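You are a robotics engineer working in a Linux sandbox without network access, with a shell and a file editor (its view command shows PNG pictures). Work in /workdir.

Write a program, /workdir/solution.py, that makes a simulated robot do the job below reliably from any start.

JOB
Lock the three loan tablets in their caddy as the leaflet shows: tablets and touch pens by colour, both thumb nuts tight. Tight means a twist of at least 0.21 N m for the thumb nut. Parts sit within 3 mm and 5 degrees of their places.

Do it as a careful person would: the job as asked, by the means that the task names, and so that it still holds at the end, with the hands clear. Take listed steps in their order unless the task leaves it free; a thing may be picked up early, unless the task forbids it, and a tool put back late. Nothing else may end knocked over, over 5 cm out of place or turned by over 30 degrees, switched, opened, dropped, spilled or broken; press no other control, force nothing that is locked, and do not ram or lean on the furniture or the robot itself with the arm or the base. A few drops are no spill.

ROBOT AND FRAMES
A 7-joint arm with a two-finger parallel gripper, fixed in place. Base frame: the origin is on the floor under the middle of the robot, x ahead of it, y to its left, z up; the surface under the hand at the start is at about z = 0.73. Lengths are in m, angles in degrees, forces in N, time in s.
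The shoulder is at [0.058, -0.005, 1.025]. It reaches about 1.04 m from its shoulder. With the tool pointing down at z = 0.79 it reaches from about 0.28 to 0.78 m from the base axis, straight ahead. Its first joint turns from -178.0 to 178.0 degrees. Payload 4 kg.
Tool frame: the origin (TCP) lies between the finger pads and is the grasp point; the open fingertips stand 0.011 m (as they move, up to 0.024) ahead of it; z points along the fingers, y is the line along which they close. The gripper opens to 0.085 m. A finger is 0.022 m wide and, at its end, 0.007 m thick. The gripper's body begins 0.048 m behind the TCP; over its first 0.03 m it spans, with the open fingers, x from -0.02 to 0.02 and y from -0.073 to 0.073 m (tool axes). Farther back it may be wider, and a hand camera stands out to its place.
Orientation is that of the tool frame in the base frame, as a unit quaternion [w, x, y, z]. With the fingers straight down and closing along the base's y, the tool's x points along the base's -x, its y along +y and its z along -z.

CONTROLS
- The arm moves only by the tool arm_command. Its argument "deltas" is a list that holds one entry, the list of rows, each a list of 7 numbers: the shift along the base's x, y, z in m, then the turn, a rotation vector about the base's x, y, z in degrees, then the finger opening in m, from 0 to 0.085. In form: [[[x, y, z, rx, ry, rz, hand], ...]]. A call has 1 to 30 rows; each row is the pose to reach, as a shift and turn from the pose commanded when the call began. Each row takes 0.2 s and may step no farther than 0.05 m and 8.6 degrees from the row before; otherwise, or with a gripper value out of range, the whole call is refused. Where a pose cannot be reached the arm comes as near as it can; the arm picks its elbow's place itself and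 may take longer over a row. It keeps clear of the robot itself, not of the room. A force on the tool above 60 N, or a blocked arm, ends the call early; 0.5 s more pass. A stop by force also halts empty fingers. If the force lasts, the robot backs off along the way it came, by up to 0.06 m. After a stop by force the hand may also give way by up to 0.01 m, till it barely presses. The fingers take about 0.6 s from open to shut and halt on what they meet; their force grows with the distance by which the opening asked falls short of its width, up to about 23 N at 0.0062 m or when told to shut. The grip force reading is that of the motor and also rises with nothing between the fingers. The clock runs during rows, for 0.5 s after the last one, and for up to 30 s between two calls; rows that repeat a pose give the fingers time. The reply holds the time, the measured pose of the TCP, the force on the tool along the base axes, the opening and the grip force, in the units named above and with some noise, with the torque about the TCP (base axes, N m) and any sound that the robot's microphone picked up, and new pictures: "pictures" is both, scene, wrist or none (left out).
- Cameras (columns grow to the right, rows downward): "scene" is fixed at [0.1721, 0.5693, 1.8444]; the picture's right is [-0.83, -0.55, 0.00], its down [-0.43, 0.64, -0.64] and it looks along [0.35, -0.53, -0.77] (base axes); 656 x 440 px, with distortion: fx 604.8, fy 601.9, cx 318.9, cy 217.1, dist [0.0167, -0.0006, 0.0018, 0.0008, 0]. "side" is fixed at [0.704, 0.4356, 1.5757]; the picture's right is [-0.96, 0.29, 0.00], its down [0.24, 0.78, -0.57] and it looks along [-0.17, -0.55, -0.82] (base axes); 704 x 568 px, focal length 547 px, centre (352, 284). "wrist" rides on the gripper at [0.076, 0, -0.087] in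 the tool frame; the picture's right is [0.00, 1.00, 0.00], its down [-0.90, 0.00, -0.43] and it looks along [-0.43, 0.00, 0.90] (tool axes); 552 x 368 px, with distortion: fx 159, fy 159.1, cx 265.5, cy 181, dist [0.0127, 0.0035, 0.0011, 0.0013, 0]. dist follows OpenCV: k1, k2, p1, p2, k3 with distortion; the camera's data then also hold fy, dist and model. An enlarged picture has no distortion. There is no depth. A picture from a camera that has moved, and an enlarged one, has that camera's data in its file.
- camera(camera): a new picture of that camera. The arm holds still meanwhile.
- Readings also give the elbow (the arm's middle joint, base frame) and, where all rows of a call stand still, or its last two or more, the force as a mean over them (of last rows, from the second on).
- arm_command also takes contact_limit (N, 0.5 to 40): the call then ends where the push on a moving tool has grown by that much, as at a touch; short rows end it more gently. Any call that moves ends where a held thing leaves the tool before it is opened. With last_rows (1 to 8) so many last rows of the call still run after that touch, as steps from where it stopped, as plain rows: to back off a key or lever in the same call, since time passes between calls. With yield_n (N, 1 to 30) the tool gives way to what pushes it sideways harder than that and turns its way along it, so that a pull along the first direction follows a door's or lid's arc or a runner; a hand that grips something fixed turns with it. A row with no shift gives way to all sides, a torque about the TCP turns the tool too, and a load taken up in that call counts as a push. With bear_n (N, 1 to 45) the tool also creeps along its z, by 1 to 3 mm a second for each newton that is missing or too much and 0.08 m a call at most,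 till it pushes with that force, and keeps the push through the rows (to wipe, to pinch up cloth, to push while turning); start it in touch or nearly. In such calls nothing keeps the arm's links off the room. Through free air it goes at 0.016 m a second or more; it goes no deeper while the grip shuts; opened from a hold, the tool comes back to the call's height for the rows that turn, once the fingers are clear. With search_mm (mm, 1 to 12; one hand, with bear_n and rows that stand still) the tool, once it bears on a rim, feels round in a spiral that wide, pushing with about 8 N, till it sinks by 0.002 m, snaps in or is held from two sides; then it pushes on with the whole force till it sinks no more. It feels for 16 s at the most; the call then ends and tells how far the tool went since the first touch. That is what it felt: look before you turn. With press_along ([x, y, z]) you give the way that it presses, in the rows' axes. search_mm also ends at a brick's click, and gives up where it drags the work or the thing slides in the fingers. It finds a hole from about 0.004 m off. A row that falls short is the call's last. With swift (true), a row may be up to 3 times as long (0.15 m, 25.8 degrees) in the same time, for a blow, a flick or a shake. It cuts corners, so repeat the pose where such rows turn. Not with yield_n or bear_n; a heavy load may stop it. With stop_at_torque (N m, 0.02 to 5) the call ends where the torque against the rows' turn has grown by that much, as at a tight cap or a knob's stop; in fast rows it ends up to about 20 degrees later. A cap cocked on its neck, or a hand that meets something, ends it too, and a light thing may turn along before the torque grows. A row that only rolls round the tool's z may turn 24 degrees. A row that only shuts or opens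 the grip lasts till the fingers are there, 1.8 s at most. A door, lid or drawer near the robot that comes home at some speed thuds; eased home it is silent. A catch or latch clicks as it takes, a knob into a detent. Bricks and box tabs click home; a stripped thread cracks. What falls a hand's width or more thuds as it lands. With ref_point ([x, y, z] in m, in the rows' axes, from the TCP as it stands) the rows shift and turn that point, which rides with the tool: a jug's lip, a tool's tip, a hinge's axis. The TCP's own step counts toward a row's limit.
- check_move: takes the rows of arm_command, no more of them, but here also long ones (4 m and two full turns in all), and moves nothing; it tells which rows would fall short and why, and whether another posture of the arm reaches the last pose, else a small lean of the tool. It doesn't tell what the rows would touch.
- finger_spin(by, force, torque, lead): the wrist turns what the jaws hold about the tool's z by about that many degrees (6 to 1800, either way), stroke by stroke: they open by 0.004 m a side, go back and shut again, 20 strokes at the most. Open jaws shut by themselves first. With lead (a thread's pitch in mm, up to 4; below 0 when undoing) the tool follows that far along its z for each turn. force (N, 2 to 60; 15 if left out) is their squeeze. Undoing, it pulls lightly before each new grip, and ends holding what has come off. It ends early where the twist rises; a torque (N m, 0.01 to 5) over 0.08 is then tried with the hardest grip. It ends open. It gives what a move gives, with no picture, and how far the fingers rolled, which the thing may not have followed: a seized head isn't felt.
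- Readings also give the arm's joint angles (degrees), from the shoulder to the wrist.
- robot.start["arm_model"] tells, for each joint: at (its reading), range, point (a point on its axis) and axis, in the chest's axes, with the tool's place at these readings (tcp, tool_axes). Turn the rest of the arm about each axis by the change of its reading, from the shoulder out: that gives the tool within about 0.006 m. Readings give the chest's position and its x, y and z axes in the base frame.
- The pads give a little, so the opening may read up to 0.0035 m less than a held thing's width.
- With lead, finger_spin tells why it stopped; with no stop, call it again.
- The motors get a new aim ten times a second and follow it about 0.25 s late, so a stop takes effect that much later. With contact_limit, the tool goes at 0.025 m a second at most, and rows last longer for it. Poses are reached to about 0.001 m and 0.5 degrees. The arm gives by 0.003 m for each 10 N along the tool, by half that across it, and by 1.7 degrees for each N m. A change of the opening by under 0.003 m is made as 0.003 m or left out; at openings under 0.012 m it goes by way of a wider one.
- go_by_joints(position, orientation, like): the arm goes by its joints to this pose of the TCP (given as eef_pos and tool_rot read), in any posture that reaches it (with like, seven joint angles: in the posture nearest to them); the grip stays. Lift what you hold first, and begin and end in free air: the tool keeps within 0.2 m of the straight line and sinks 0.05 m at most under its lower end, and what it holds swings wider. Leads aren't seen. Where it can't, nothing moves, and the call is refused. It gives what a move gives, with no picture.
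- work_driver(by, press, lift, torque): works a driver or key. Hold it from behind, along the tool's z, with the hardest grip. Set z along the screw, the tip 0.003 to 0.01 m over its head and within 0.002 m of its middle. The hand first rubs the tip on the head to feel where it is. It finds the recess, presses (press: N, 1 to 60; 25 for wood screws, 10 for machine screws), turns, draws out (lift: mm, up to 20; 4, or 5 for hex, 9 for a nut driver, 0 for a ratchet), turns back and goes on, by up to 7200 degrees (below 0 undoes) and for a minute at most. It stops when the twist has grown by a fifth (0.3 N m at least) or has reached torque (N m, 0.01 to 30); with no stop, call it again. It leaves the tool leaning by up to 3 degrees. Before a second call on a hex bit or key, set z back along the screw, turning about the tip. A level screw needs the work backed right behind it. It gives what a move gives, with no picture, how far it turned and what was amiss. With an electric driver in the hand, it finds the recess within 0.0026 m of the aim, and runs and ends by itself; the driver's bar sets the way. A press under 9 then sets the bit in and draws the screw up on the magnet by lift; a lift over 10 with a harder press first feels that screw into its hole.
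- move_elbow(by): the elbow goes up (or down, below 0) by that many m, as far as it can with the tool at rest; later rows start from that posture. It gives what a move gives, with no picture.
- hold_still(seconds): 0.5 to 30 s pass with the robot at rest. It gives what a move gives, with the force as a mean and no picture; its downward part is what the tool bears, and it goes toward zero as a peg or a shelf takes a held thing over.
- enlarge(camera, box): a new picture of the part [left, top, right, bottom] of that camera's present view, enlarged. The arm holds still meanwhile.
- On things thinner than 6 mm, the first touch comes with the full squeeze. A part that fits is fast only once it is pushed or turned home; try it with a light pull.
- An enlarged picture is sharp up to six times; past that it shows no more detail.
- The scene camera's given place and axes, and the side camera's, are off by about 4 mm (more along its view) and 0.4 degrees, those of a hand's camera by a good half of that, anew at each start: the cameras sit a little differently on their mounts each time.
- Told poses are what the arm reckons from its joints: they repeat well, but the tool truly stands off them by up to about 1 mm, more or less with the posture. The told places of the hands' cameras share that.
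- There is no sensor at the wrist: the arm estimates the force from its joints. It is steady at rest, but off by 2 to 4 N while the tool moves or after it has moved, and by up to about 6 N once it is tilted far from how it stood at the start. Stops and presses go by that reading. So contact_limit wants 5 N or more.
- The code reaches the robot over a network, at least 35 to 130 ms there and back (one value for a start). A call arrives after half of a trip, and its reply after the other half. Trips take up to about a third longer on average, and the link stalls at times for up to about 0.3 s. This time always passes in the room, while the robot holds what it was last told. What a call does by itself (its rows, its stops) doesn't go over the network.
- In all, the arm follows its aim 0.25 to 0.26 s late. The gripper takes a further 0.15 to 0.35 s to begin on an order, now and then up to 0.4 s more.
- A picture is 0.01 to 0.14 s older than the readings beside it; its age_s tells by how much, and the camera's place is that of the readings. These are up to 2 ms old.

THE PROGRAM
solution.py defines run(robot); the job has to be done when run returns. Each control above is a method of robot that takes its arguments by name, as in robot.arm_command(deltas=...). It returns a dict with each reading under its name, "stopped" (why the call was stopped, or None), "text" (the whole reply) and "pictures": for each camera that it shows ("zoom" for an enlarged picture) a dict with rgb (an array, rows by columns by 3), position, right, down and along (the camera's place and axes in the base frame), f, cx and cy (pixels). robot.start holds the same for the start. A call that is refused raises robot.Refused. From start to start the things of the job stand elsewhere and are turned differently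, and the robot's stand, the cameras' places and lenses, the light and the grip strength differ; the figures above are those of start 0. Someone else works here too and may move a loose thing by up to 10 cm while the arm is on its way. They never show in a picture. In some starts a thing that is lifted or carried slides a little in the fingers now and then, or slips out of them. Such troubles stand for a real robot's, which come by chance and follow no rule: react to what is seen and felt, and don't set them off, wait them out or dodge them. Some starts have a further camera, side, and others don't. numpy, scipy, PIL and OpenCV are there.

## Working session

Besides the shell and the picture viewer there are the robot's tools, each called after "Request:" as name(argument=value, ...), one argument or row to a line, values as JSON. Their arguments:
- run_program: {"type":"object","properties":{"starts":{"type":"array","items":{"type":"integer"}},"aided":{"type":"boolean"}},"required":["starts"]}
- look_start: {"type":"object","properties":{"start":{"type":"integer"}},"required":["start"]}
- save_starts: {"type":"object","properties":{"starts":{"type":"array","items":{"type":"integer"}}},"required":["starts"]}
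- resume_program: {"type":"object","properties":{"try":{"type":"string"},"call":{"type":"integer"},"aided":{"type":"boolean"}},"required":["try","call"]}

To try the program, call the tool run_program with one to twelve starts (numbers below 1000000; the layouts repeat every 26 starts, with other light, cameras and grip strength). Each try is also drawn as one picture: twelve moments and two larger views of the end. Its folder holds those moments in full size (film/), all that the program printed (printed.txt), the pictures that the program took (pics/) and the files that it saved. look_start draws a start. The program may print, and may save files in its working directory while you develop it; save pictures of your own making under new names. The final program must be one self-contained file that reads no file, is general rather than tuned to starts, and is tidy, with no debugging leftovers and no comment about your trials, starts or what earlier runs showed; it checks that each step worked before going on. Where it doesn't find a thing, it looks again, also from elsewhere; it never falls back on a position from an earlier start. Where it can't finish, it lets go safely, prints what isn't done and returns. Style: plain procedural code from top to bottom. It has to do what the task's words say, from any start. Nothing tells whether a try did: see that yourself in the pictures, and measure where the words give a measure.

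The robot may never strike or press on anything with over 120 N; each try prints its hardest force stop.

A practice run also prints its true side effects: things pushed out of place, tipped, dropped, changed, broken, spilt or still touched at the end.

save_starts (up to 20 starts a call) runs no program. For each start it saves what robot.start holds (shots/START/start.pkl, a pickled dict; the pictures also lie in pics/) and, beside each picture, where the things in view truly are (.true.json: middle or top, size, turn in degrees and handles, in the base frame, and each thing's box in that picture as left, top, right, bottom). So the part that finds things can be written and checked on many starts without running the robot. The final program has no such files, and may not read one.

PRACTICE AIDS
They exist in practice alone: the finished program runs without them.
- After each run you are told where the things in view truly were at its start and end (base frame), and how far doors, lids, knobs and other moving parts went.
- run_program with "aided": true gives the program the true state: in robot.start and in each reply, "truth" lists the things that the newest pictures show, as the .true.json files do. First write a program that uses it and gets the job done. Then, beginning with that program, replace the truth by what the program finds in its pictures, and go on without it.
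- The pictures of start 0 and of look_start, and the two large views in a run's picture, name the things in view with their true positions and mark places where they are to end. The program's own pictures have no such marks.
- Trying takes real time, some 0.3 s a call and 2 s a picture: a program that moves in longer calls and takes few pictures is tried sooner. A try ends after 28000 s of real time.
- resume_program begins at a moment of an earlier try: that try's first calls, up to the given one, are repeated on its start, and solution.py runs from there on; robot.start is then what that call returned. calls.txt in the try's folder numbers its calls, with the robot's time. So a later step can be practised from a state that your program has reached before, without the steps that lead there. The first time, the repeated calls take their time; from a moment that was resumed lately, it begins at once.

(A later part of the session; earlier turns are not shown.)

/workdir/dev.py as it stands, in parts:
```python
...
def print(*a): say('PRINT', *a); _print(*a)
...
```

```bash
cd /workdir; for s in 1 7 10 15 18 20 22 23; do echo "== $s"; grep -E "SLID|PRINT|SOUND|SQUARED|PUT" runs/029_start$s/dev.txt | cut -c1-190; done
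```

```text
== 1
 282.6       SLID #109 divider ['insert_plate', 'slot_in', 'move'] z 868 TRUE [-0.4 -0.2 -1.8] tilt 1 [-0.6, -2.4, -2.5] 0.0039
 514.8       SLID #206 touch pen ['insert_peg', 'work_down', 'move'] z 879 TRUE [ 0.2  0.  -2.1] tilt 0 [-0.7, -0.6, -1.0] 0.0087
 637.6       SLID #255 touch pen ['install', 'lift', 'move'] z 1028 TRUE [-1.7 -0.7 -0.4] tilt 0 [-0.5, -1.3, -3.8] 0.0087
1763.9 PRINT Done: the tablets are locked in their caddy.
== 7
 174.8       SLID #61 divider ['insert', 'travel', 'move'] z 859 TRUE [-0.6 -0.4 -1.7] tilt 0 [0.7, 0.2, 0.9] 0.004
 230.7       SLID #84 divider ['insert', 'travel', 'move'] z 1006 TRUE [-0.7 -1.  -4.1] tilt 1 [0.5, -0.8, 1.5] 0.004
 266.2       SLID #96 divider ['insert_plate', 'square_up', 'set_fingers'] z 846 TRUE [-0.1  1.7 -4.3] tilt 3 [-1.5, 0.5, 0.5] 0.012
 267.6       SLID #97 divider ['insert_plate', 'square_up', 'move'] z 838 TRUE [-0.1  1.5  3.1] tilt 3 [-0.4, -1.3, 2.8] 0.012
 269.0       SLID #98 divider ['insert_plate', 'square_up', 'move'] z 840 TRUE [-0.2  1.1  1.2] tilt 3 [0.5, 0.1, 2.3] 0.012
 270.6       SLID #99 divider ['square_up', 'close_on', 'set_fingers'] z 840 TRUE [-0.2 -0.9 -0.6] tilt 0 [0.7, -0.1, 2.2] 0.004
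 273.0   SQUARED [-0.4  0.  -2. ] TRUE [-0.3 -0.9  0.2] tilt 0
 334.0       SLID #126 divider ['insert_plate', 'slot_in', 'move'] z 869 TRUE [-0.7 -1.2 -0.9] tilt 1 [0.2, 0.3, 0.8] 0.004
 348.7       SLID #129 divider ['insert_plate', 'slot_in', 'push'] z 836 TRUE [-0.1 -0.7 -1.4] tilt 1 [0.8, -0.6, 1.0] 0.004
 442.2       SLID #171 tablet ['insert', 'travel', 'move'] z 1054 TRUE [-0.9 -0.3 -7. ] tilt 0 [1.4, -0.1, -3.2] 0.0071
 476.6       SLID #183 tablet ['insert_plate', 'square_up', 'move'] z 889 TRUE [-0.6 -0.8  0.1] tilt 0 [0.1, -0.2, 1.4] 0.016
 480.5   SQUARED [-0.4  0.  -0.5] TRUE [-0.4 -1.  -0.5] tilt 0
 700.0       SLID #278 touch pen ['insert_peg', 'work_down', 'lower'] z 845 TRUE [ 0.2 -1.1 -1.5] tilt 0 [0.2, -0.7, 2.8] 0.0088
 972.3       SLID #396 lock bar ['insert_peg', 'work_down', 'lower'] z 927 TRUE [ 0.7  0.1 -1.8] tilt 0 [1.2, -0.8, 1.2] 0.0239
1427.1 PRINT thumb nut: it is no longer on its post
2026.9 PRINT Done: the tablets are locked in their caddy.
== 10
 174.2       SLID #60 divider ['insert', 'travel', 'move'] z 859 TRUE [-1.5 -0.2 -1.3] tilt 0 [0.4, -1.3, -0.3] 0.004
 250.7       SLID #89 divider ['insert_plate', 'slot_in', 'push'] z 828 TRUE [-1.8 -0.5 -0.7] tilt 0 [0.7, -0.9, -0.5] 0.004
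 282.0       SLID #105 divider ['install', 'lift', 'move'] z 830 TRUE [3.3 6.9 1. ] tilt 7 [-2.7, -2.6, -12.8] 0.0088
 284.8       SLID #106 divider ['install', 'lift', 'move'] z 861 TRUE [ 3.4 -0.2 -1.3] tilt 20 [1.1, 0.1, 1.3] 0.004
 284.8 PRINT divider: the arm fell short of its pose
 294.9       SLID #110 divider ['install', 'recover', 'move'] z 1010 TRUE [ 3.  -0.3 -1.1] tilt 23 [1.3, 0.3, 0.4] 0.004
 300.1       SLID #111 divider ['insert', 'travel', 'move'] z 1009 TRUE [ 3.5  0.3 -1.9] tilt 11 [-0.3, 0.9, 0.4] 0.004
 332.5       SLID #122 divider ['insert_plate', 'square_up', 'set_fingers'] z 852 TRUE [  2.2  -2.  -11.6] tilt 3 [1.8, -1.3, 1.4] 0.012
 334.9       SLID #123 divider ['insert_plate', 'square_up', 'move'] z 840 TRUE [ 2.9 -2.   1.4] tilt 3 [0.6, 0.2, 1.8] 0.012
 336.9       SLID #124 divider ['square_up', 'close_on', 'set_fingers'] z 840 TRUE [ 2.4  0.2 -1. ] tilt 0 [0.5, 0.5, 1.9] 0.004
 339.2   SQUARED [-0.1  0.  -0.6] TRUE [ 2.3  0.1 -0.7] tilt 0
 366.7       SLID #134 divider ['insert_plate', 'square_up', 'set_fingers'] z 840 TRUE [ 2.1  2.  -1.3] tilt 3 [0.5, -1.1, 0.6] 0.012
 369.4       SLID #136 divider ['square_up', 'close_on', 'set_fingers'] z 840 TRUE [ 2.5  0.5 -1. ] tilt 0 [1.0, -0.8, 0.8] 0.004
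 371.9   SQUARED [-0.1  0.  -0.2] TRUE [ 2.1 -0.  -1.1] tilt 0
 373.9       SLID #139 divider ['insert_plate', 'slot_in', 'move'] z 859 TRUE [ 0.4  0.2 -0.1] tilt 1 [-0.3, -0.2, -0.5] 0.004
 485.8       SLID #187 tablet ['insert_plate', 'slot_in', 'move'] z 909 TRUE [-1.6  0.1 -1.2] tilt 1 [-0.4, 0.4, -3.4] 0.0072
 541.8       SLID #209 tablet ['insert', 'travel', 'move'] z 908 TRUE [-1.6 -0.2 -1.4] tilt 1 [1.5, -0.7, -2.7] 0.0072
1754.5 PRINT Done: the tablets are locked in their caddy.
== 15
 281.7       SLID #104 divider ['install', 'lift', 'move'] z 852 TRUE [ 1.2  0.3 -2.7] tilt 19 [1.0, -0.2, -1.7] 0.004
 957.4       SLID #365 lock bar ['install', 'lift', 'move'] z 947 TRUE [-1.2 -0.  -1.6] tilt 0 [1.1, 0.9, -2.0] 0.024
1786.4 PRINT Done: the tablets are locked in their caddy.
== 18
 159.8       SLID #57 divider ['install', 'lift', 'move'] z 855 TRUE [-0.7  1.1  1.6] tilt 7 [1.8, 0.3, -1.1] 0.0041
 162.2       SLID #58 divider ['install', 'lift', 'move'] z 971 TRUE [  -0.3   -3.1 -153.9] tilt 0 [2.4, -0.2, -0.1] 0.0
 162.2 PRINT divider: the arm was stopped on its way (stopped in row 10: the held thing left the tool; the commanded pose is now the measured one)
 185.5 PRINT divider: it was not found
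 206.6 PRINT divider: it was not found
 227.6 PRINT divider: it was not found
 248.8 PRINT divider: it was not found
 269.8 PRINT divider: it was not found
 290.7 PRINT divider: it was not found
 290.7 PRINT Not done: divider: it was not found
== 20
  85.4       SLID #30 divider ['insert', 'travel', 'move'] z 1006 TRUE [-1.4 -0.4 -4.5] tilt 4 [0.2, 0.5, -1.1] 0.004
  89.5       SLID #31 divider ['insert', 'travel', 'move'] z 1006 TRUE [-0.7  0.  -3.6] tilt 2 [0.6, -0.1, -2.4] 0.004
  94.3       SLID #34 divider ['insert_plate', 'slot_in', 'move'] z 860 TRUE [-1.7 -0.3 -4.8] tilt 0 [1.6, 0.5, -2.8] 0.004
 108.9       SLID #37 divider ['insert_plate', 'slot_in', 'push'] z 828 TRUE [-1.  -0.2 -4.5] tilt 1 [4.3, -2.2, -0.9] 0.004
 123.5       SLID #42 divider ['insert_plate', 'square_up', 'set_fingers'] z 845 TRUE [-0.4 -2.4 -3.4] tilt 3 [1.1, 0.7, -1.4] 0.012
 124.9       SLID #43 divider ['insert_plate', 'square_up', 'move'] z 841 TRUE [-0.9 -2.3  0.4] tilt 3 [0.9, 0.5, -2.0] 0.012
 126.4       SLID #44 divider ['square_up', 'close_on', 'set_fingers'] z 841 TRUE [-0.4 -0.3 -1.1] tilt 0 [1.1, 0.7, -1.9] 0.004
 128.8   SQUARED [ 0.7  0.  -0.4] TRUE [ 0.1  0.1 -0.7] tilt 0
 190.4       SLID #69 divider ['insert', 'travel', 'move'] z 1005 TRUE [-1.6 -0.6 -5.5] tilt 2 [1.9, 0.8, -3.1] 0.004
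 195.2       SLID #72 divider ['insert_plate', 'slot_in', 'move'] z 858 TRUE [-2.2  0.  -6.3] tilt 1 [0.4, 0.7, -1.8] 0.004
 216.0       SLID #77 divider ['insert_plate', 'square_up', 'move'] z 863 TRUE [-0.1 -0.6 -5.4] tilt 0 [1.6, -0.4, -1.8] 0.004
 223.4       SLID #80 divider ['insert_plate', 'square_up', 'set_fingers'] z 845 TRUE [ 0.1  1.6 -4.7] tilt 3 [0.4, 0.9, -0.8] 0.012
 225.0       SLID #81 divider ['insert_plate', 'square_up', 'move'] z 840 TRUE [-0.9  1.8 -1. ] tilt 3 [1.2, 1.0, -1.6] 0.012
 226.6       SLID #82 divider ['square_up', 'close_on', 'set_fingers'] z 841 TRUE [-1.1  0.4 -1.2] tilt 0 [1.6, 0.9, -1.5] 0.004
 228.9   SQUARED [ 0.2  0.  -0.4] TRUE [-1.   0.  -0.6] tilt 0
 396.3       SLID #153 tablet ['install', 'lift', 'move'] z 901 TRUE [ -3.   -0.4 -22.8] tilt 0 [1.4, 1.3, -4.5] 0.0072
 404.7       SLID #155 tablet ['insert', 'travel', 'move'] z 1054 TRUE [ -3.5   1.3 -23.1] tilt 1 [0.3, -0.3, -4.3] 0.0075
 410.7       SLID #159 tablet ['insert_plate', 'slot_in', 'move'] z 912 TRUE [ -5.2   1.7 -22.3] tilt 1 [3.4, 2.8, 6.2] 0.0075
 416.9       SLID #163 tablet ['insert_plate', 'square_up', 'move'] z 912 TRUE [ -4.    2.8 -22.6] tilt 2 [0.5, 0.8, -1.6] 0.0075
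 420.5       SLID #165 tablet ['insert_plate', 'square_up', 'set_fingers'] z 912 TRUE [ -3.8   3.9 -22.7] tilt 0 [1.5, 2.2, -0.9] 0.016
 423.9       SLID #166 tablet ['insert_plate', 'square_up', 'move'] z 890 TRUE [-3.1  3.8 -0.3] tilt 0 [0.1, 1.4, -1.4] 0.016
 425.4       SLID #167 tablet ['square_up', 'close_on', 'set_fingers'] z 890 TRUE [-2.8 -0.4 -0.4] tilt 0 [0.1, 1.6, -1.6] 0.0072
 427.8   SQUARED [-0.1  0.   0. ] TRUE [-3.1 -0.5 -0.5] tilt 0
 612.4       SLID #245 touch pen ['insert_peg', 'work_down', 'lower'] z 865 TRUE [-0.4 -0.3 -1.8] tilt 0 [0.2, 1.2, -1.2] 0.0088
 998.6       SLID #409 lock bar ['install', 'lift', 'move'] z 776 TRUE [  0.6  -0.  -20.5] tilt 0 [0.7, 0.2, -1.2] 0.0
 998.6 PRINT lock bar: the arm was stopped on its way (stopped in row 8: the held thing left the tool; the commanded pose is now the measured one)
1854.5 PRINT Done: the tablets are locked in their caddy.
== 22
 104.0       SLID #36 divider ['insert_plate', 'slot_in', 'move'] z 859 TRUE [-1.4  0.2 -0.5] tilt 1 [-1.9, -1.5, -1.9] 0.004
 119.1       SLID #39 divider ['insert_plate', 'slot_in', 'push'] z 829 TRUE [-1.5  0.5 -0.8] tilt 1 [-1.0, -1.4, -1.5] 0.004
 275.3       SLID #104 divider ['install', 'lift', 'move'] z 852 TRUE [ 0.9  0.4 -7.6] tilt 18 [-1.6, -0.5, -3.0] 0.004
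 299.1       SLID #111 divider ['slot_in', 'wiggle_down', 'push'] z 841 TRUE [ 1.8  0.3 -7.6] tilt 5 [-0.7, 0.0, 1.0] 0.004
 303.2       SLID #112 divider ['insert_plate', 'slot_in', 'push'] z 835 TRUE [ 3.4  0.3 -6.2] tilt 7 [0.4, -0.7, -0.8] 0.004
 312.0       SLID #115 divider ['insert_plate', 'square_up', 'lower'] z 850 TRUE [ 2.   0.4 -6.6] tilt 2 [-0.3, -0.3, -1.9] 0.004
 313.6       SLID #116 divider ['insert_plate', 'square_up', 'set_fingers'] z 851 TRUE [  1.7  -1.7 -10.2] tilt 3 [-0.2, 0.0, -0.9] 0.0121
 315.8       SLID #117 divider ['insert_plate', 'square_up', 'move'] z 840 TRUE [ 1.9 -1.8  0.3] tilt 3 [-0.6, -1.9, 0.3] 0.0121
 317.4       SLID #118 divider ['square_up', 'close_on', 'set_fingers'] z 840 TRUE [ 2.2  0.1 -0.9] tilt 0 [-0.5, -1.7, 0.6] 0.004
 319.8   SQUARED [ 0.3  0.  -0.2] TRUE [ 2.5  0.  -0.8] tilt 0
 348.5       SLID #129 divider ['insert_plate', 'square_up', 'set_fingers'] z 840 TRUE [ 2.3 -2.2 -0.2] tilt 3 [-0.1, 0.1, -1.9] 0.0121
 351.3       SLID #131 divider ['square_up', 'close_on', 'set_fingers'] z 840 TRUE [ 2.2 -0.4 -0.7] tilt 0 [-0.2, 0.2, -1.7] 0.004
 353.7   SQUARED [ 0.3  0.  -0.7] TRUE [ 2.6  0.1 -0.1] tilt 0
 355.7       SLID #134 divider ['insert_plate', 'slot_in', 'move'] z 858 TRUE [ 0.2  0.5 -0.7] tilt 2 [-0.2, -1.4, -1.5] 0.004
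 516.1       SLID #202 tablet ['install', 'lift', 'move'] z 1054 TRUE [-1.2 -0.  -1.7] tilt 0 [-0.7, -0.9, -5.9] 0.0072
 995.3       SLID #389 lock bar ['install', 'lift', 'move'] z 795 TRUE [-0.4  0.5 -0.7] tilt 0 [-0.4, -0.1, -1.4] 0.0248
1004.0       SLID #391 lock bar ['insert', 'travel', 'move'] z 950 TRUE [-0.1  0.5 -0.8] tilt 7 [-1.3, 0.4, -1.4] 0.0248
1016.5       SLID #396 lock bar ['work_down', 'wiggle_down', 'push'] z 925 TRUE [-0.5  0.7  1.4] tilt 6 [-1.0, 0.0, -0.2] 0.0245
1025.1       SLID #398 lock bar ['work_down', 'wiggle_down', 'push'] z 916 TRUE [-0.7  0.7  3. ] tilt 7 [-0.3, 0.7, 2.7] 0.0239
1027.3       SLID #399 lock bar ['insert_peg', 'work_down', 'lower'] z 906 TRUE [-0.4  0.   0.3] tilt 1 [-0.6, -0.7, 2.2] 0.0239
1896.3 PRINT Done: the tablets are locked in their caddy.
== 23
  98.6       SLID #33 divider ['insert', 'travel', 'move'] z 1005 TRUE [-0.2 -0.1 -1.9] tilt 1 [-2.0, -1.3, -0.1] 0.0041
 103.4       SLID #36 divider ['insert_plate', 'slot_in', 'move'] z 859 TRUE [-1.5  0.4 -3. ] tilt 1 [-3.2, 0.2, 0.3] 0.0041
 118.2       SLID #39 divider ['insert_plate', 'slot_in', 'push'] z 828 TRUE [-0.5  0.2 -2.3] tilt 1 [-1.1, -1.3, -1.0] 0.0041
 169.2       SLID #61 divider ['insert_plate', 'slot_in', 'move'] z 860 TRUE [-1.  -0.1 -1.7] tilt 2 [-2.5, -1.8, 1.0] 0.0041
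 289.3       SLID #108 divider ['insert', 'travel', 'move'] z 860 TRUE [-0.3  0.4 -2. ] tilt 0 [-1.3, -1.5, 1.0] 0.0041
 902.5       SLID #363 lock bar ['insert_peg', 'work_down', 'move'] z 940 TRUE [-1.6  0.8 -0.9] tilt 0 [0.0, -0.4, 0.4] 0.0239
 953.9       SLID #383 thumb nut ['insert', 'travel', 'move'] z 946 TRUE [-1.1  0.6 -0.5] tilt 2 [-0.6, -2.0, -0.9] 0.0295
 966.4       SLID #388 thumb nut ['work_down', 'wiggle_down', 'push'] z 921 TRUE [-1.1  0.  -1. ] tilt 0 [0.8, -2.9, 0.3] 0.0295
1689.4 PRINT Done: the tablets are locked in their caddy.
```

```bash
cd /workdir && sed -n '/INSTALL divider None \[ 0. 60/,$p' runs/029_start18/dev.txt | head -30 | cut -c1-200
```

```text
 133.9 INSTALL divider None [ 0. 60.] call 47
 142.8    v14 divider [-0.1 -0.2  0.   0. ] 1.00 TRUE [-0.3  1.2 -1. ] tilt 0
 142.8   grip (32, 0.026, -0.018, -7) 0 0 ease 3.3 cpu 1.4
 149.3    v15 divider [0.  0.4 0.  0.1] 0.85 TRUE [-0.3  0.8 -1. ] tilt 0
 156.4   taken gap 0.0048 hold [-0.2  0.   0.9] F 41.8 call 56
 159.8       SLID #57 divider ['install', 'lift', 'move'] z 855 TRUE [-0.7  1.1  1.6] tilt 7 [1.8, 0.3, -1.1] 0.0041
 162.2       SLID #58 divider ['install', 'lift', 'move'] z 971 TRUE [  -0.3   -3.1 -153.9] tilt 0 [2.4, -0.2, -0.1] 0.0
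 162.2    #58 arm_command ['stopped in row 10: the held thing left the tool; the commanded pose is now the measured one']
 162.2 PRINT divider: the arm was stopped on its way (stopped in row 10: the held thing left the tool; the commanded pose is now the measured one)
 179.0    v16 divider [-3.   3.5  0.  -0.2] 0.16 TRUE [  2.2 -30.3  -1. ] tilt 0
 179.0    v16 divider [ 3.2 -1.4  0.  -0.2] 0.21 TRUE [ -9.  -30.4  -1. ] tilt 0
 179.0    v16 divider [ 0.  -3.5  0.  -0.1] 0.16 TRUE [ -0.9 -30.2  -1. ] tilt 0
 179.0    v16 divider [-3.3 -1.3  0.  -0.1] 0.27 TRUE [  7.3 -30.3  -1. ] tilt 0
 179.0    v16 divider [-1.2  3.7  0.  -0.2] 0.28 TRUE [  7.4 -30.4  -1. ] tilt 0
 179.0    v16 divider [-2.9 -0.2  0.   1. ] 0.21 TRUE [  6.4 -21.7  -1. ] tilt 0
 179.0    v16 divider [-0.5 -4.3  0.   1.1] 0.33 TRUE [ -0.8 -15.5  -1. ] tilt 0
 179.0    v16 divider [ 0.3 -0.2  0.   1. ] 0.14 TRUE [ -6.6 -21.5  -1. ] tilt 0
 179.0    v16 divider [ 1.1  3.5  0.  -0.1] 0.20 TRUE [ -9.  -30.2  -1. ] tilt 0
 185.5    v17 base [-0.2 -0.3 -0.  -0. ] 0.99
 185.5    v18 divider [ 3.5  3.4  0.  -0. ] 0.40 TRUE [  -2.8 -121.6   -1. ] tilt 0
 185.5    v18 divider [ 2.7 -1.2  0.  -0. ] 0.45 TRUE [  -7.3 -121.6   -1. ] tilt 0
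 185.5    v18 divider [ 0.  -3.6  0.  -0. ] 0.44 TRUE [   0.2 -121.6   -1. ] tilt 0
 185.5    v18 divider [-1.3 -1.9  0.  -0. ] 0.40 TRUE [   6.7 -121.6   -1. ] tilt 0
 185.5    v18 divider [ 1.   2.9  0.  -0. ] 0.40 TRUE [   6.7 -121.6   -1. ] tilt 0
 185.5    v18 divider [ 0.1  0.4  0.  -0. ] 0.42 TRUE [   5.9 -114.1   -1. ] tilt 0
 185.5    v18 divider [-4.7  2.8  0.   0. ] 0.43 TRUE [   5.8 -114.1   -1. ] tilt 0
 185.5    v18 divider [ 3.6  1.2  0.  -0. ] 0.36 TRUE [  -7.4 -114.1   -1. ] tilt 0
 185.5    v18 divider [ 1.2 -3.6  0.  -0. ] 0.36 TRUE [  -7.5 -114.1   -1. ] tilt 0
 185.5 PRINT divider: it was not found
 200.0    v19 divider [ 2.7 -0.2  0.   3.2] 0.06 TRUE [ -5.2 -26.3  -1. ] tilt 0
```

View /workdir/runs/029_start18/film.png

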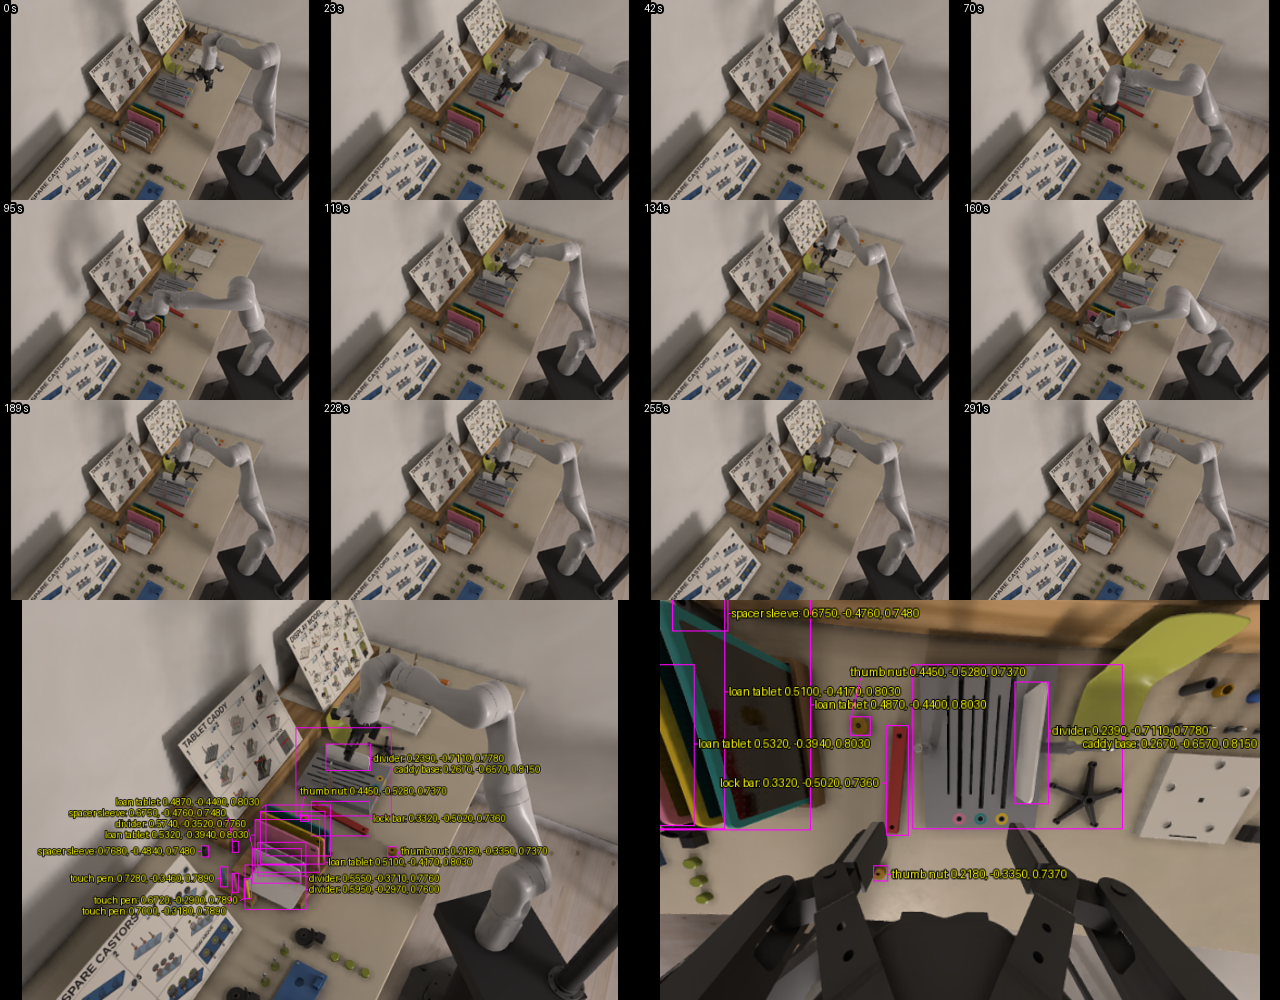

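```bash
cd /workdir && for s in 1 7 10 15 20 22 23; do echo "== $s $(grep -m1 'taken gap' runs/029_start$s/dev.txt | sed 's/.*F /F /')"; python3 - <<EOF
import re
L=open('runs/029_start$s/dev.txt').read().split('\n')
out=[];cur=None
for l in L:
    if 'INSTALL thumb nut' in l: cur=[];out.append(cur)
    elif 'INSTALL' in l: cur=None
    elif cur is not None: cur.append(l)
for c in out:
    g=[l for l in c if ' grip ' in l]; st=[l for l in c if ' stroke ' in l]
    print('  ',[x.split('grip')[1].split('ease')[0] for x in g],[x.split('stroke')[1] for x in st])
    t=[l for l in c if ('turned to' in l and ' 0 [' not in l) or 'SLIP' in l or 'PRINT' in l]
    print('   n',len([l for l in t if 'turned' in l]),'fired',len([l for l in t if 'FIRED' in l]))
    for l in t[-7:]: print('    ',re.sub(r'\[[^\]]*\] 0\.0',' 0.0',l)[:150])
EOF
done
```

```text
== 1 F 28.8 call 29
   [' (32, 0.0115, 0, 0) 30 345 '] [' [360, 280]']
   n 50 fired 0
     1344.2    turned to 342 h 0.0 - 0.0  0.0297 nut [(-154.0, 0.895)] base [([0.62, -0.504], -97.0)]
     1345.5    turned to 336 h 0.0 - 0.0  0.0299 nut [(-155.0, 0.895)] base [([0.62, -0.504], -98.0)]
     1346.9    turned to 330 h 0.0 - 0.0  0.0299 nut [(-155.0, 0.895)] base [([0.62, -0.503], -98.0)]
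     1348.3    turned to 324 h 0.0 - 0.0  0.0297 nut [(-155.0, 0.895)] base [([0.62, -0.503], -98.0)]
     1349.6    turned to 318 h 0.0 - 0.0  0.0292 nut [(-155.0, 0.895)] base [([0.62, -0.503], -98.0)]
     1349.6   SLIP True
     1353.8    turned to 280 h 0.0 - 0.49  0.0297 nut [(-156.0, 0.895)] base [([0.619, -0.503], -98.0)]
   [' (8, 0.0115, 0, 0) 300 0 '] [' [25, -80]']
   n 44 fired 2
     1743.4    turned to 7 h 0.0 - 0.0  0.0292 nut [(-104.0, 0.895)] base [([0.619, -0.502], -98.0)]
     1744.7    turned to 1 h 0.0 - 0.0  0.0297 nut [(-104.0, 0.895)] base [([0.619, -0.502], -98.0)]
     1746.1    turned to -5 h 0.0 - 0.0  0.0299 nut [(-104.0, 0.895)] base [([0.619, -0.502], -98.0)]
     1747.5    turned to -11 h 0.0 - 0.0  0.0297 nut [(-104.0, 0.895)] base [([0.619, -0.502], -98.0)]
     1748.8    turned to -17 h 0.0 - 0.0  0.0292 nut [(-104.0, 0.895)] base [([0.619, -0.502], -98.0)]
     1748.8   SLIP True
     1750.3    turned to -23 h 0.0 FIRED 0.44  0.0292 nut [(-104.0, 0.895)] base [([0.619, -0.502], -98.0)]
== 7 F 28.7 call 31
   [' (16, 0.0115, 0, 0) 75 0 ', ' (16, 0.0115, 0, 0) 0 0 '] [' [5, -80]', ' [30, -80]']
   n 65 fired 2
     1509.8    turned to 6 h 0.0 - 0.0  0.0296 nut [(-163.0, 0.895)] base [([0.691, 0.251], -44.0)]
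     1511.2    turned to 0 h 0.0 - 0.0  0.0296 nut [(-170.0, 0.895)] base [([0.691, 0.251], -44.0)]
     1512.5    turned to -6 h 0.0 - 0.0  0.0296 nut [(-176.0, 0.895)] base [([0.691, 0.251], -44.0)]
     1513.9    turned to -12 h 0.0 - 0.0  0.0296 nut [(178.0, 0.895)] base [([0.69, 0.25], -44.0)]
     1513.9   SLIP False
     1516.4    turned to -45 h 0.0 FIRED 0.39  0.03 nut [(149.0, 0.895)] base [([0.69, 0.25], -44.0)]
     1529.2    turned to -58 h 0.0 FIRED 0.39  0.0 nut [(141.0, 0.895)] base [([0.679, 0.252], -48.0)]
   [' (-8, 0.0115, 0, 0) 255 90 '] [' [155, 15]']
   n 33 fired 3
     1933.2    turned to 137 h 0.0 - 0.0  0.0292 nut [(139.0, 0.895)] base [([0.679, 0.252], -48.0)]
     1935.3    turned to 131 h 0.0 - 0.0  0.03 nut [(139.0, 0.895)] base [([0.679, 0.252], -48.0)]
     1936.7    turned to 125 h 0.0 - 0.0  0.03 nut [(139.0, 0.895)] base [([0.679, 0.252], -48.0)]
     1938.1    turned to 119 h 0.0 - 0.0  0.0296 nut [(138.0, 0.895)] base [([0.679, 0.252], -48.0)]
     1939.5    turned to 113 h 0.0 - 0.0  0.0292 nut [(138.0, 0.895)] base [([0.679, 0.252], -48.0)]
     1939.5   SLIP True
     1943.0    turned to 76 h 0.0 FIRED 0.54  0.0292 nut [(138.0, 0.895)] base [([0.679, 0.252], -48.0)]
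== 10 F 26.3 call 31
   [' (8, 0.0115, 0, 0) 120 15 '] [' [80, -65]']
   n 24 fired 2
     1362.3    turned to 56 h 0.0 - 0.0  0.0292 nut [(4.0, 0.895)] base [([0.68, 0.25], -66.0)]
     1363.7    turned to 50 h 0.0 - 0.0  0.0292 nut [(-2.0, 0.895)] base [([0.68, 0.25], -66.0)]
     1365.0    turned to 44 h 0.0 - 0.0  0.0292 nut [(-8.0, 0.895)] base [([0.68, 0.25], -66.0)]
     1366.4    turned to 38 h 0.0 - 0.0  0.0292 nut [(-14.0, 0.895)] base [([0.68, 0.25], -66.0)]
     1366.4   SLIP False
     1370.8    turned to -27 h 0.0 FIRED 0.34  0.0288 nut [(-47.0, 0.895)] base [([0.68, 0.25], -66.0)]
     1381.0    turned to 77 h 0.0 FIRED 0.34  0.03 nut [(-47.0, 0.895)] base [([0.68, 0.25], -66.0)]
   [' (0, 0.0115, 0, 0) 30 30 '] [' [110, -50]']
   n 15 fired 2
     1619.3    turned to -50 h 2.3 - 0.28  0.03 nut [(-111.0, 0.898)] base [([0.68, 0.25], -66.0)]
     1642.9    turned to -50 h 1.7 - 0.28  0.0296 nut [(88.0, 0.897)] base [([0.68, 0.25], -66.0)]
     1666.8    turned to -50 h 1.2 - 0.28  0.0292 nut [(-72.0, 0.897)] base [([0.68, 0.25], -66.0)]
     1688.7    turned to -50 h 0.6 - 0.28  0.03 nut [(129.0, 0.896)] base [([0.68, 0.25], -66.0)]
     1710.2    turned to -50 h 0.1 - 0.28  0.0296 nut [(-31.0, 0.895)] base [([0.68, 0.25], -66.0)]
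     1728.0    turned to 32 h 0.0 FIRED 0.28  0.0288 nut [(-109.0, 0.895)] base [([0.68, 0.25], -66.0)]
     1738.8    turned to 86 h 0.0 FIRED 0.28  0.03 nut [(-133.0, 0.895)] base [([0.68, 0.251], -66.0)]
== 15 F 25.3 call 29
   [' (16, 0.0115, 0, 0) 330 345 '] [' [370, 265]']
   n 36 fired 1
     1367.0    turned to 352 h 0.0 - 0.0  0.0293 nut [(-31.0, 0.895)] base [([0.525, -0.494], -99.0)]
     1368.5    turned to 346 h 0.0 - 0.0  0.0293 nut [(-34.0, 0.895)] base [([0.525, -0.494], -99.0)]
     1369.9    turned to 340 h 0.0 - 0.0  0.0295 nut [(-34.0, 0.895)] base [([0.525, -0.494], -99.0)]
     1371.4    turned to 334 h 0.0 - 0.0  0.03 nut [(-34.0, 0.895)] base [([0.525, -0.494], -99.0)]
     1372.8    turned to 328 h 0.0 - 0.0  0.0295 nut [(-34.0, 0.895)] base [([0.525, -0.494], -99.0)]
     1372.8   SLIP True
     1376.7    turned to 265 h 0.0 - 0.49  0.0295 nut [(-35.0, 0.895)] base [([0.525, -0.494], -99.0)]
   [' (0, 0.0115, 0, 0) 330 0 '] [' [80, -80]']
   n 23 fired 3
     1745.8    turned to 56 h 0.0 - 0.0  0.03 nut [(12.0, 0.895)] base [([0.525, -0.494], -99.0)]
     1747.2    turned to 50 h 0.0 - 0.0  0.03 nut [(7.0, 0.895)] base [([0.525, -0.494], -99.0)]
     1748.6    turned to 44 h 0.0 - 0.0  0.03 nut [(0.0, 0.895)] base [([0.525, -0.494], -99.0)]
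     1750.1    turned to 38 h 0.0 - 0.0  0.03 nut [(-5.0, 0.895)] base [([0.525, -0.494], -99.0)]
     1750.1   SLIP False
     1756.7    turned to -77 h 0.0 FIRED 0.38  0.0293 nut [(-70.0, 0.895)] base [([0.525, -0.494], -99.0)]
     1770.6    turned to 73 h 0.0 FIRED 0.38  0.0293 nut [(-70.0, 0.895)] base [([0.525, -0.494], -99.0)]
== 20 F 24.6 call 27
   [' (0, 0.0115, 0, 0) 0 0 '] [' [80, -80]']
   n 23 fired 2
     1421.1    turned to 56 h 0.0 - 0.0  0.0293 nut [(103.0, 0.895)] base [([0.609, -0.18], -85.0)]
     1422.5    turned to 50 h 0.0 - 0.0  0.0293 nut [(99.0, 0.895)] base [([0.609, -0.18], -85.0)]
     1423.8    turned to 44 h 0.0 - 0.0  0.0289 nut [(94.0, 0.895)] base [([0.609, -0.18], -85.0)]
     1425.2    turned to 38 h 0.0 - 0.0  0.0293 nut [(90.0, 0.895)] base [([0.609, -0.18], -85.0)]
     1425.2   SLIP False
     1426.9    turned to 35 h 0.0 FIRED 0.28  0.0293 nut [(88.0, 0.895)] base [([0.609, -0.18], -85.0)]
     1435.3    turned to 68 h 0.0 FIRED 0.28  0.0289 nut [(88.0, 0.895)] base [([0.609, -0.18], -85.0)]
   [' (0, 0.0115, 0, 0) 345 15 '] [' [95, -65]']
   n 30 fired 1
     1832.3    turned to 77 h 0.0 - 0.0  0.0296 nut [(-45.0, 0.895)] base [([0.61, -0.179], -85.0)]
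     1833.7    turned to 71 h 0.0 - 0.0  0.03 nut [(-45.0, 0.895)] base [([0.61, -0.179], -85.0)]
     1835.0    turned to 65 h 0.0 - 0.0  0.03 nut [(-45.0, 0.895)] base [([0.61, -0.179], -85.0)]
     1836.4    turned to 59 h 0.0 - 0.0  0.0293 nut [(-45.0, 0.895)] base [([0.61, -0.179], -85.0)]
     1838.5    turned to 53 h 0.0 - 0.0  0.0293 nut [(-46.0, 0.895)] base [([0.61, -0.179], -85.0)]
     1838.5   SLIP True
     1839.8    turned to 51 h 0.0 FIRED 0.28  0.0293 nut [(-46.0, 0.895)] base [([0.61, -0.179], -85.0)]
== 22 F 24.5 call 29
   [' (24, 0.0115, 0, 0) 345 345 '] [' [355, 275]']
   n 50 fired 1
     1463.6    turned to 337 h 0.0 - 0.0  0.0295 nut [(-5.0, 0.895)] base [([0.591, -0.489], -93.0)]
     1465.0    turned to 331 h 0.0 - 0.0  0.0301 nut [(-5.0, 0.895)] base [([0.591, -0.489], -93.0)]
     1466.4    turned to 325 h 0.0 - 0.0  0.0301 nut [(-5.0, 0.895)] base [([0.591, -0.489], -93.0)]
     1467.8    turned to 319 h 0.0 - 0.0  0.0295 nut [(-5.0, 0.895)] base [([0.591, -0.489], -93.0)]
     1469.2    turned to 313 h 0.0 - 0.0  0.0288 nut [(-5.0, 0.895)] base [([0.591, -0.489], -93.0)]
     1469.2   SLIP True
     1472.7    turned to 275 h 0.0 - 0.54  0.0295 nut [(-5.0, 0.895)] base [([0.591, -0.489], -93.0)]
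   [' (0, 0.0115, 0, 0) 315 0 '] [' [80, -80]']
   n 30 fired 1
     1864.3    turned to 62 h 0.0 - 0.0  0.0301 nut [(-62.0, 0.895)] base [([0.592, -0.489], -93.0)]
     1865.7    turned to 56 h 0.0 - 0.0  0.0295 nut [(-62.0, 0.895)] base [([0.592, -0.489], -93.0)]
     1867.1    turned to 50 h 0.0 - 0.0  0.0292 nut [(-62.0, 0.895)] base [([0.592, -0.489], -93.0)]
     1868.5    turned to 44 h 0.0 - 0.0  0.0288 nut [(-63.0, 0.895)] base [([0.592, -0.489], -93.0)]
     1869.8    turned to 38 h 0.0 - 0.0  0.0295 nut [(-64.0, 0.895)] base [([0.592, -0.489], -93.0)]
     1869.8   SLIP True
     1876.0    turned to -80 h 0.0 - 0.38  0.0292 nut [(-65.0, 0.895)] base [([0.592, -0.489], -93.0)]
== 23 F 32.9 call 29
   [' (0, 0.0115, 0, 0) 15 0 '] [' [80, -80]']
   n 23 fired 2
     1282.2    turned to 56 h 0.0 - 0.0  0.03 nut [(175.0, 0.895)] base [([0.539, -0.167], -90.0)]
     1283.6    turned to 50 h 0.0 - 0.0  0.03 nut [(169.0, 0.895)] base [([0.539, -0.167], -90.0)]
     1285.0    turned to 44 h 0.0 - 0.0  0.03 nut [(163.0, 0.895)] base [([0.539, -0.167], -90.0)]
     1286.3    turned to 38 h 0.0 - 0.0  0.03 nut [(156.0, 0.895)] base [([0.539, -0.167], -90.0)]
     1286.3   SLIP False
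     1291.0    turned to -53 h 0.0 FIRED 0.28  0.03 nut [(67.0, 0.895)] base [([0.539, -0.167], -90.0)]
     1303.2    turned to 79 h 0.0 FIRED 0.28  0.0293 nut [(66.0, 0.895)] base [([0.539, -0.167], -90.0)]
   [' (-8, 0.0115, 0, 0) 15 15 '] [' [95, -65]']
   n 22 fired 1
     1667.4    turned to 77 h 0.0 - 0.0  0.0293 nut [(28.0, 0.895)] base [([0.54, -0.166], -91.0)]
     1668.7    turned to 71 h 0.0 - 0.0  0.0288 nut [(25.0, 0.895)] base [([0.54, -0.166], -91.0)]
     1670.1    turned to 65 h 0.0 - 0.0  0.0293 nut [(21.0, 0.895)] base [([0.54, -0.166], -91.0)]
     1671.5    turned to 59 h 0.0 - 0.0  0.0293 nut [(17.0, 0.895)] base [([0.54, -0.166], -91.0)]
     1673.6    turned to 53 h 0.0 - 0.0  0.0295 nut [(15.0, 0.895)] base [([0.54, -0.166], -91.0)]
     1673.6   SLIP True
     1674.7    turned to 52 h 0.0 FIRED 0.34  0.0295 nut [(15.0, 0.895)] base [([0.54, -0.166], -91.0)]
```

```bash
cd /workdir && awk '$1>1330 && $1<1560' runs/029_start7/dev.txt | cut -c1-200 | grep -v "^ *[0-9.]* *#" | head -70; grep -n "^ *1[45][0-9][0-9]\.[0-9] *#" runs/029_start7/dev.txt | cut -c1-260
```

```text
1341.6    turned to -80 h 0.0 - 0.39 [7.0, -4.3, 0.5] 0.03 nut [(-177.0, 0.896)] base [([0.705, 0.264], -36.0)]
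1355.1    turned to -80 h 0.0 - 0.39 [5.1, -5.8, 0.3] 0.0292 nut [(168.0, 0.896)] base [([0.704, 0.264], -37.0)]
1364.9    turned to -1 h 0.0 - 0.0 [3.2, -0.6, 2.5] 0.0296 nut [(-121.0, 0.896)] base [([0.704, 0.264], -37.0)]
1366.2    turned to -7 h 0.0 - 0.0 [6.4, 3.6, 1.1] 0.0296 nut [(-126.0, 0.896)] base [([0.703, 0.264], -37.0)]
1367.6    turned to -13 h 0.0 - 0.0 [5.5, 2.7, -0.1] 0.0296 nut [(-132.0, 0.896)] base [([0.703, 0.264], -37.0)]
1369.0    turned to -19 h 0.0 - 0.0 [5.6, 3.0, 3.6] 0.0296 nut [(-135.0, 0.896)] base [([0.703, 0.264], -37.0)]
1370.4    turned to -25 h 0.0 - 0.0 [4.4, 0.3, 0.8] 0.0292 nut [(-138.0, 0.896)] base [([0.703, 0.264], -37.0)]
1371.8    turned to -31 h 0.0 - 0.0 [3.5, -0.3, 1.3] 0.0292 nut [(-144.0, 0.896)] base [([0.703, 0.264], -37.0)]
1373.1    turned to -37 h 0.0 - 0.0 [4.3, -0.7, 4.6] 0.0292 nut [(-150.0, 0.896)] base [([0.703, 0.264], -37.0)]
1373.1   SLIP False
1376.1    turned to -80 h 0.0 - 0.39 [0.0, -7.2, 2.8] 0.0292 nut [(168.0, 0.896)] base [([0.703, 0.264], -37.0)]
1385.8    turned to -1 h 0.0 - 0.0 [5.8, 1.4, -1.4] 0.03 nut [(-124.0, 0.896)] base [([0.703, 0.264], -37.0)]
1387.2    turned to -7 h 0.0 - 0.0 [7.1, 2.5, -2.2] 0.03 nut [(-129.0, 0.896)] base [([0.701, 0.263], -37.0)]
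1388.6    turned to -13 h 0.0 - 0.0 [4.8, 2.3, -2.9] 0.0296 nut [(-135.0, 0.896)] base [([0.701, 0.263], -38.0)]
1390.0    turned to -19 h 0.0 - 0.0 [6.6, 1.5, -3.4] 0.0296 nut [(-142.0, 0.896)] base [([0.701, 0.263], -38.0)]
1391.3    turned to -25 h 0.0 - 0.0 [6.0, 0.5, -5.8] 0.0296 nut [(-148.0, 0.896)] base [([0.7, 0.263], -38.0)]
1392.7    turned to -31 h 0.0 - 0.0 [4.9, -0.8, -5.7] 0.0296 nut [(-153.0, 0.896)] base [([0.7, 0.263], -38.0)]
1394.0    turned to -37 h 0.0 - 0.0 [5.2, -3.1, -7.0] 0.0296 nut [(-159.0, 0.896)] base [([0.7, 0.263], -38.0)]
1394.0   SLIP False
1397.4    turned to -80 h 0.0 - 0.39 [-0.5, -5.0, -5.7] 0.0296 nut [(159.0, 0.896)] base [([0.698, 0.267], -37.0)]
1407.3    turned to -1 h 0.0 - 0.0 [-7.7, 5.4, 10.4] 0.0288 nut [(158.0, 0.896)] base [([0.698, 0.267], -36.0)]
1408.7    turned to -7 h 0.0 - 0.0 [-9.4, 7.7, 14.2] 0.0288 nut [(152.0, 0.896)] base [([0.699, 0.267], -37.0)]
1410.1    turned to -13 h 0.0 - 0.0 [-8.0, 8.5, 16.1] 0.0288 nut [(147.0, 0.896)] base [([0.701, 0.266], -37.0)]
1411.5    turned to -19 h 0.0 - 0.0 [-8.2, 10.5, 19.4] 0.0288 nut [(140.0, 0.896)] base [([0.701, 0.266], -37.0)]
1412.9    turned to -25 h 0.0 - 0.0 [-5.6, 9.6, 18.0] 0.0288 nut [(135.0, 0.896)] base [([0.701, 0.266], -37.0)]
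1414.2    turned to -31 h 0.0 - 0.0 [-1.7, 9.7, 15.1] 0.0288 nut [(129.0, 0.896)] base [([0.701, 0.265], -38.0)]
1415.6    turned to -37 h 0.0 - 0.0 [-0.5, 9.9, 15.2] 0.0288 nut [(123.0, 0.896)] base [([0.701, 0.265], -38.0)]
1415.6   SLIP False
1418.6    turned to -80 h 0.0 - 0.39 [0.4, 4.5, 14.5] 0.0288 nut [(80.0, 0.896)] base [([0.701, 0.265], -38.0)]
1427.1 PRINT thumb nut: it is no longer on its post
1428.3    before release TRUE [-30.5   1.8   0.9] tilt 0
1434.6    after release TRUE [-30.5   1.8   0.9] tilt 0
1447.5    v93 base [ 0.   2.5 -0.   0.7] 0.02
1450.2    v94 spot base 0.87
1454.5    v95 base [ 0.1  0.2  0.9 -0. ] 0.92
1454.5 base [701.3 262.7 756.1] 46.9 cpu 2.1
1456.6    v96 base [ 0.3 -0.  -0.4 -0. ] 0.98
1456.6    v97 thumb nut [ 0.5 -0.2  0.   0. ] 0.97 TRUE [-0.8 -0.5  0.9] tilt 0
1456.6   grip (16, 0.0115, 0, 0) 0 0 ease 4.0 cpu 0.1
1460.1    v98 thumb nut [-1.4 -0.3  0.   0. ] 1.00 TRUE [ 0.6 -0.2  0.9] tilt 0
1466.0   taken gap 0.03 hold [ 0.2  0.  -0.7] F 30.7 call 575
1467.4    lowered, left 0.1 [-0.9 -0.8] F [-0.1, -2.6, 1.5] call 576
1467.4   stroke [30, -80]
1472.0    turned to -80 h 0.0 - 0.39 [-0.2, -3.5, 0.8] 0.03 nut [(-30.0, 0.895)] base [([0.693, 0.252], -43.0)]
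1482.7    turned to 24 h 0.0 - 0.0 [4.1, 1.0, 3.9] 0.0292 nut [(-35.0, 0.895)] base [([0.693, 0.252], -43.0)]
1484.1    turned to 18 h 0.0 - 0.0 [3.5, -0.3, 2.5] 0.0292 nut [(-41.0, 0.895)] base [([0.693, 0.252], -43.0)]
1485.5    turned to 12 h 0.0 - 0.0 [7.4, 0.5, 1.6] 0.0292 nut [(-47.0, 0.895)] base [([0.693, 0.252], -43.0)]
1486.9    turned to 6 h 0.0 - 0.0 [5.1, 1.1, 1.4] 0.0292 nut [(-53.0, 0.895)] base [([0.693, 0.252], -43.0)]
1488.2    turned to 0 h 0.0 - 0.0 [6.8, 0.8, 2.8] 0.0292 nut [(-59.0, 0.895)] base [([0.692, 0.251], -43.0)]
1489.6    turned to -6 h 0.0 - 0.0 [4.5, 0.9, 2.2] 0.0292 nut [(-65.0, 0.895)] base [([0.692, 0.251], -43.0)]
1491.0    turned to -12 h 0.0 - 0.0 [5.9, 1.1, 1.0] 0.0292 nut [(-71.0, 0.895)] base [([0.692, 0.251], -43.0)]
1491.0   SLIP False
1495.0    turned to -80 h 0.0 - 0.39 [4.3, -2.2, 0.0] 0.0288 nut [(-139.0, 0.895)] base [([0.691, 0.251], -44.0)]
1505.7    turned to 24 h 0.0 - 0.0 [3.7, 3.5, 2.3] 0.0296 nut [(-144.0, 0.895)] base [([0.691, 0.251], -44.0)]
1507.1    turned to 18 h 0.0 - 0.0 [4.4, 3.9, 1.4] 0.0296 nut [(-151.0, 0.895)] base [([0.691, 0.251], -44.0)]
1508.5    turned to 12 h 0.0 - 0.0 [3.1, 3.1, 1.0] 0.0296 nut [(-157.0, 0.895)] base [([0.691, 0.251], -44.0)]
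1509.8    turned to 6 h 0.0 - 0.0 [5.3, 2.5, -0.4] 0.0296 nut [(-163.0, 0.895)] base [([0.691, 0.251], -44.0)]
1511.2    turned to 0 h 0.0 - 0.0 [4.1, 2.0, -1.7] 0.0296 nut [(-170.0, 0.895)] base [([0.691, 0.251], -44.0)]
1512.5    turned to -6 h 0.0 - 0.0 [5.6, 1.6, -1.4] 0.0296 nut [(-176.0, 0.895)] base [([0.691, 0.251], -44.0)]
1513.9    turned to -12 h 0.0 - 0.0 [4.0, 0.8, -2.8] 0.0296 nut [(178.0, 0.895)] base [([0.69, 0.25], -44.0)]
1513.9   SLIP False
1516.4    turned to -45 h 0.0 FIRED 0.39 [-1.0, -0.2, 0.4] 0.03 nut [(149.0, 0.895)] base [([0.69, 0.25], -44.0)]
1529.2    turned to -58 h 0.0 FIRED 0.39 [0.8, 0.2, 0.8] 0.0 nut [(141.0, 0.895)] base [([0.679, 0.252], -48.0)]
1529.2    before release TRUE [-16.3   7.6  -0.1] tilt 0
1534.1    after release TRUE [-16.3   7.6  -0.1] tilt 0
1537.7    v99 base [-9.4  9.4  0.3 -4.4] 0.81
1537.7    v100 thumb nut [ 0.5 -0.4  0.   0. ] 1.00 TRUE [-0.4 -1.7 -0.1] tilt 0
1537.7 INSTALL thumb nut None [ 0. 88.] call 609
1541.9    v101 thumb nut [-0.3 -0.2  0.   0. ] 1.00 TRUE [ 0.7 -0.5 -0.1] tilt 0
1541.9   grip (-8, 0.0115, 0, 0) 255 90 ease 3.6 cpu 0.5
358:1516.4    #599 arm_command ['stopped in row 9: the torque grew by the amount asked; the commanded pose is now the measured one']
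360:1529.2    #603 arm_command ['stopped in row 18: the held thing left the tool; the commanded pose is now the measured one']
```

```bash
cd /workdir && awk '$1>1100 && $1<1345' runs/029_start7/dev.txt | cut -c1-200 | tail -32; ls runs/029_start7; awk 'NR>528 && NR<570' runs/029_start7/calls.txt | cut -c1-200
```

```text
1111.8    turned to -80 h 5.0 - 0.39 [-0.2, -6.0, 0.8] 0.0296 nut [(115.0, 0.901)] base [([0.706, 0.265], -36.0)]
1126.2    turned to -80 h 4.7 - 0.39 [1.6, -2.4, 0.4] 0.03 nut [(30.0, 0.901)] base [([0.706, 0.265], -36.0)]
1138.9    turned to -80 h 4.5 - 0.39 [2.2, -3.4, 1.5] 0.03 nut [(-55.0, 0.9)] base [([0.706, 0.265], -36.0)]
1152.2    turned to -80 h 4.2 - 0.39 [2.2, -3.6, 0.5] 0.0296 nut [(-138.0, 0.9)] base [([0.706, 0.265], -36.0)]
1164.7    turned to -80 h 3.9 - 0.39 [1.6, -2.5, 1.4] 0.0292 nut [(138.0, 0.9)] base [([0.706, 0.265], -36.0)]
1177.8    turned to -80 h 3.6 - 0.39 [2.1, -3.9, 0.9] 0.0292 nut [(53.0, 0.899)] base [([0.706, 0.265], -36.0)]
1191.0    turned to -80 h 3.3 - 0.39 [3.3, -4.2, 1.5] 0.0296 nut [(-34.0, 0.899)] base [([0.706, 0.265], -36.0)]
1204.5    turned to -80 h 3.0 - 0.39 [3.3, -3.6, 0.0] 0.03 nut [(-119.0, 0.899)] base [([0.706, 0.265], -36.0)]
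1218.5    turned to -80 h 2.7 - 0.39 [5.5, -1.1, -0.1] 0.03 nut [(156.0, 0.899)] base [([0.706, 0.265], -36.0)]
1231.4    turned to -80 h 2.4 - 0.39 [2.8, -3.2, -0.2] 0.0292 nut [(78.0, 0.898)] base [([0.706, 0.264], -36.0)]
1244.0    turned to -80 h 2.1 - 0.39 [4.8, -2.1, -0.5] 0.0292 nut [(-9.0, 0.898)] base [([0.706, 0.264], -36.0)]
1257.1    turned to -80 h 1.8 - 0.39 [3.9, -4.4, 0.1] 0.0292 nut [(-98.0, 0.898)] base [([0.706, 0.264], -36.0)]
1270.8    turned to -80 h 1.5 - 0.39 [2.6, -2.7, -0.3] 0.0296 nut [(175.0, 0.897)] base [([0.706, 0.264], -36.0)]
1285.9    turned to -80 h 1.2 - 0.39 [4.3, -5.0, 0.6] 0.0296 nut [(89.0, 0.897)] base [([0.706, 0.264], -36.0)]
1299.0    turned to -80 h 0.9 - 0.39 [2.0, -3.2, -1.2] 0.03 nut [(6.0, 0.897)] base [([0.706, 0.264], -36.0)]
1312.7    turned to -80 h 0.6 - 0.39 [4.6, -5.0, 1.6] 0.0288 nut [(-71.0, 0.897)] base [([0.706, 0.264], -36.0)]
1326.5    turned to -80 h 0.3 - 0.39 [4.6, -4.3, 1.2] 0.0292 nut [(-128.0, 0.896)] base [([0.705, 0.264], -36.0)]
1341.6    turned to -80 h 0.0 - 0.39 [7.0, -4.3, 0.5] 0.03 nut [(-177.0, 0.896)] base [([0.705, 0.264], -36.0)]
calls.txt
dev.txt
film
film.png
log.pkl
pics
printed.txt
solution.py
529 1384.5 s arm_command
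530 1385.8 s arm_command
531 1387.2 s arm_command
532 1388.6 s arm_command
533 1390.0 s arm_command
534 1391.3 s arm_command
535 1392.7 s arm_command
536 1394.0 s arm_command
537 1397.4 s arm_command
538 1399.4 s arm_command
539 1404.4 s arm_command
540 1406.0 s arm_command
541 1407.3 s arm_command
542 1408.7 s arm_command
543 1410.1 s arm_command
544 1411.5 s arm_command
545 1412.9 s arm_command
546 1414.2 s arm_command
547 1415.6 s arm_command
548 1418.6 s arm_command
549 1420.6 s arm_command
550 1425.4 s arm_command
551 1427.1 s arm_command
552 1428.3 s arm_command
553 1430.3 s arm_command
554 1432.1 s arm_command
555 1433.2 s arm_command
556 1434.6 s arm_command
557 1435.8 s arm_command
558 1437.0 s arm_command
559 1438.7 s arm_command
560 1442.5 s go_by_joints
561 1447.5 s arm_command
562 1447.5 s enlarge
563 1450.2 s arm_command
564 1450.3 s enlarge
565 1454.5 s arm_command
566 1454.5 s enlarge
567 1456.6 s arm_command
568 1456.7 s enlarge
569 1456.9 s enlarge
```

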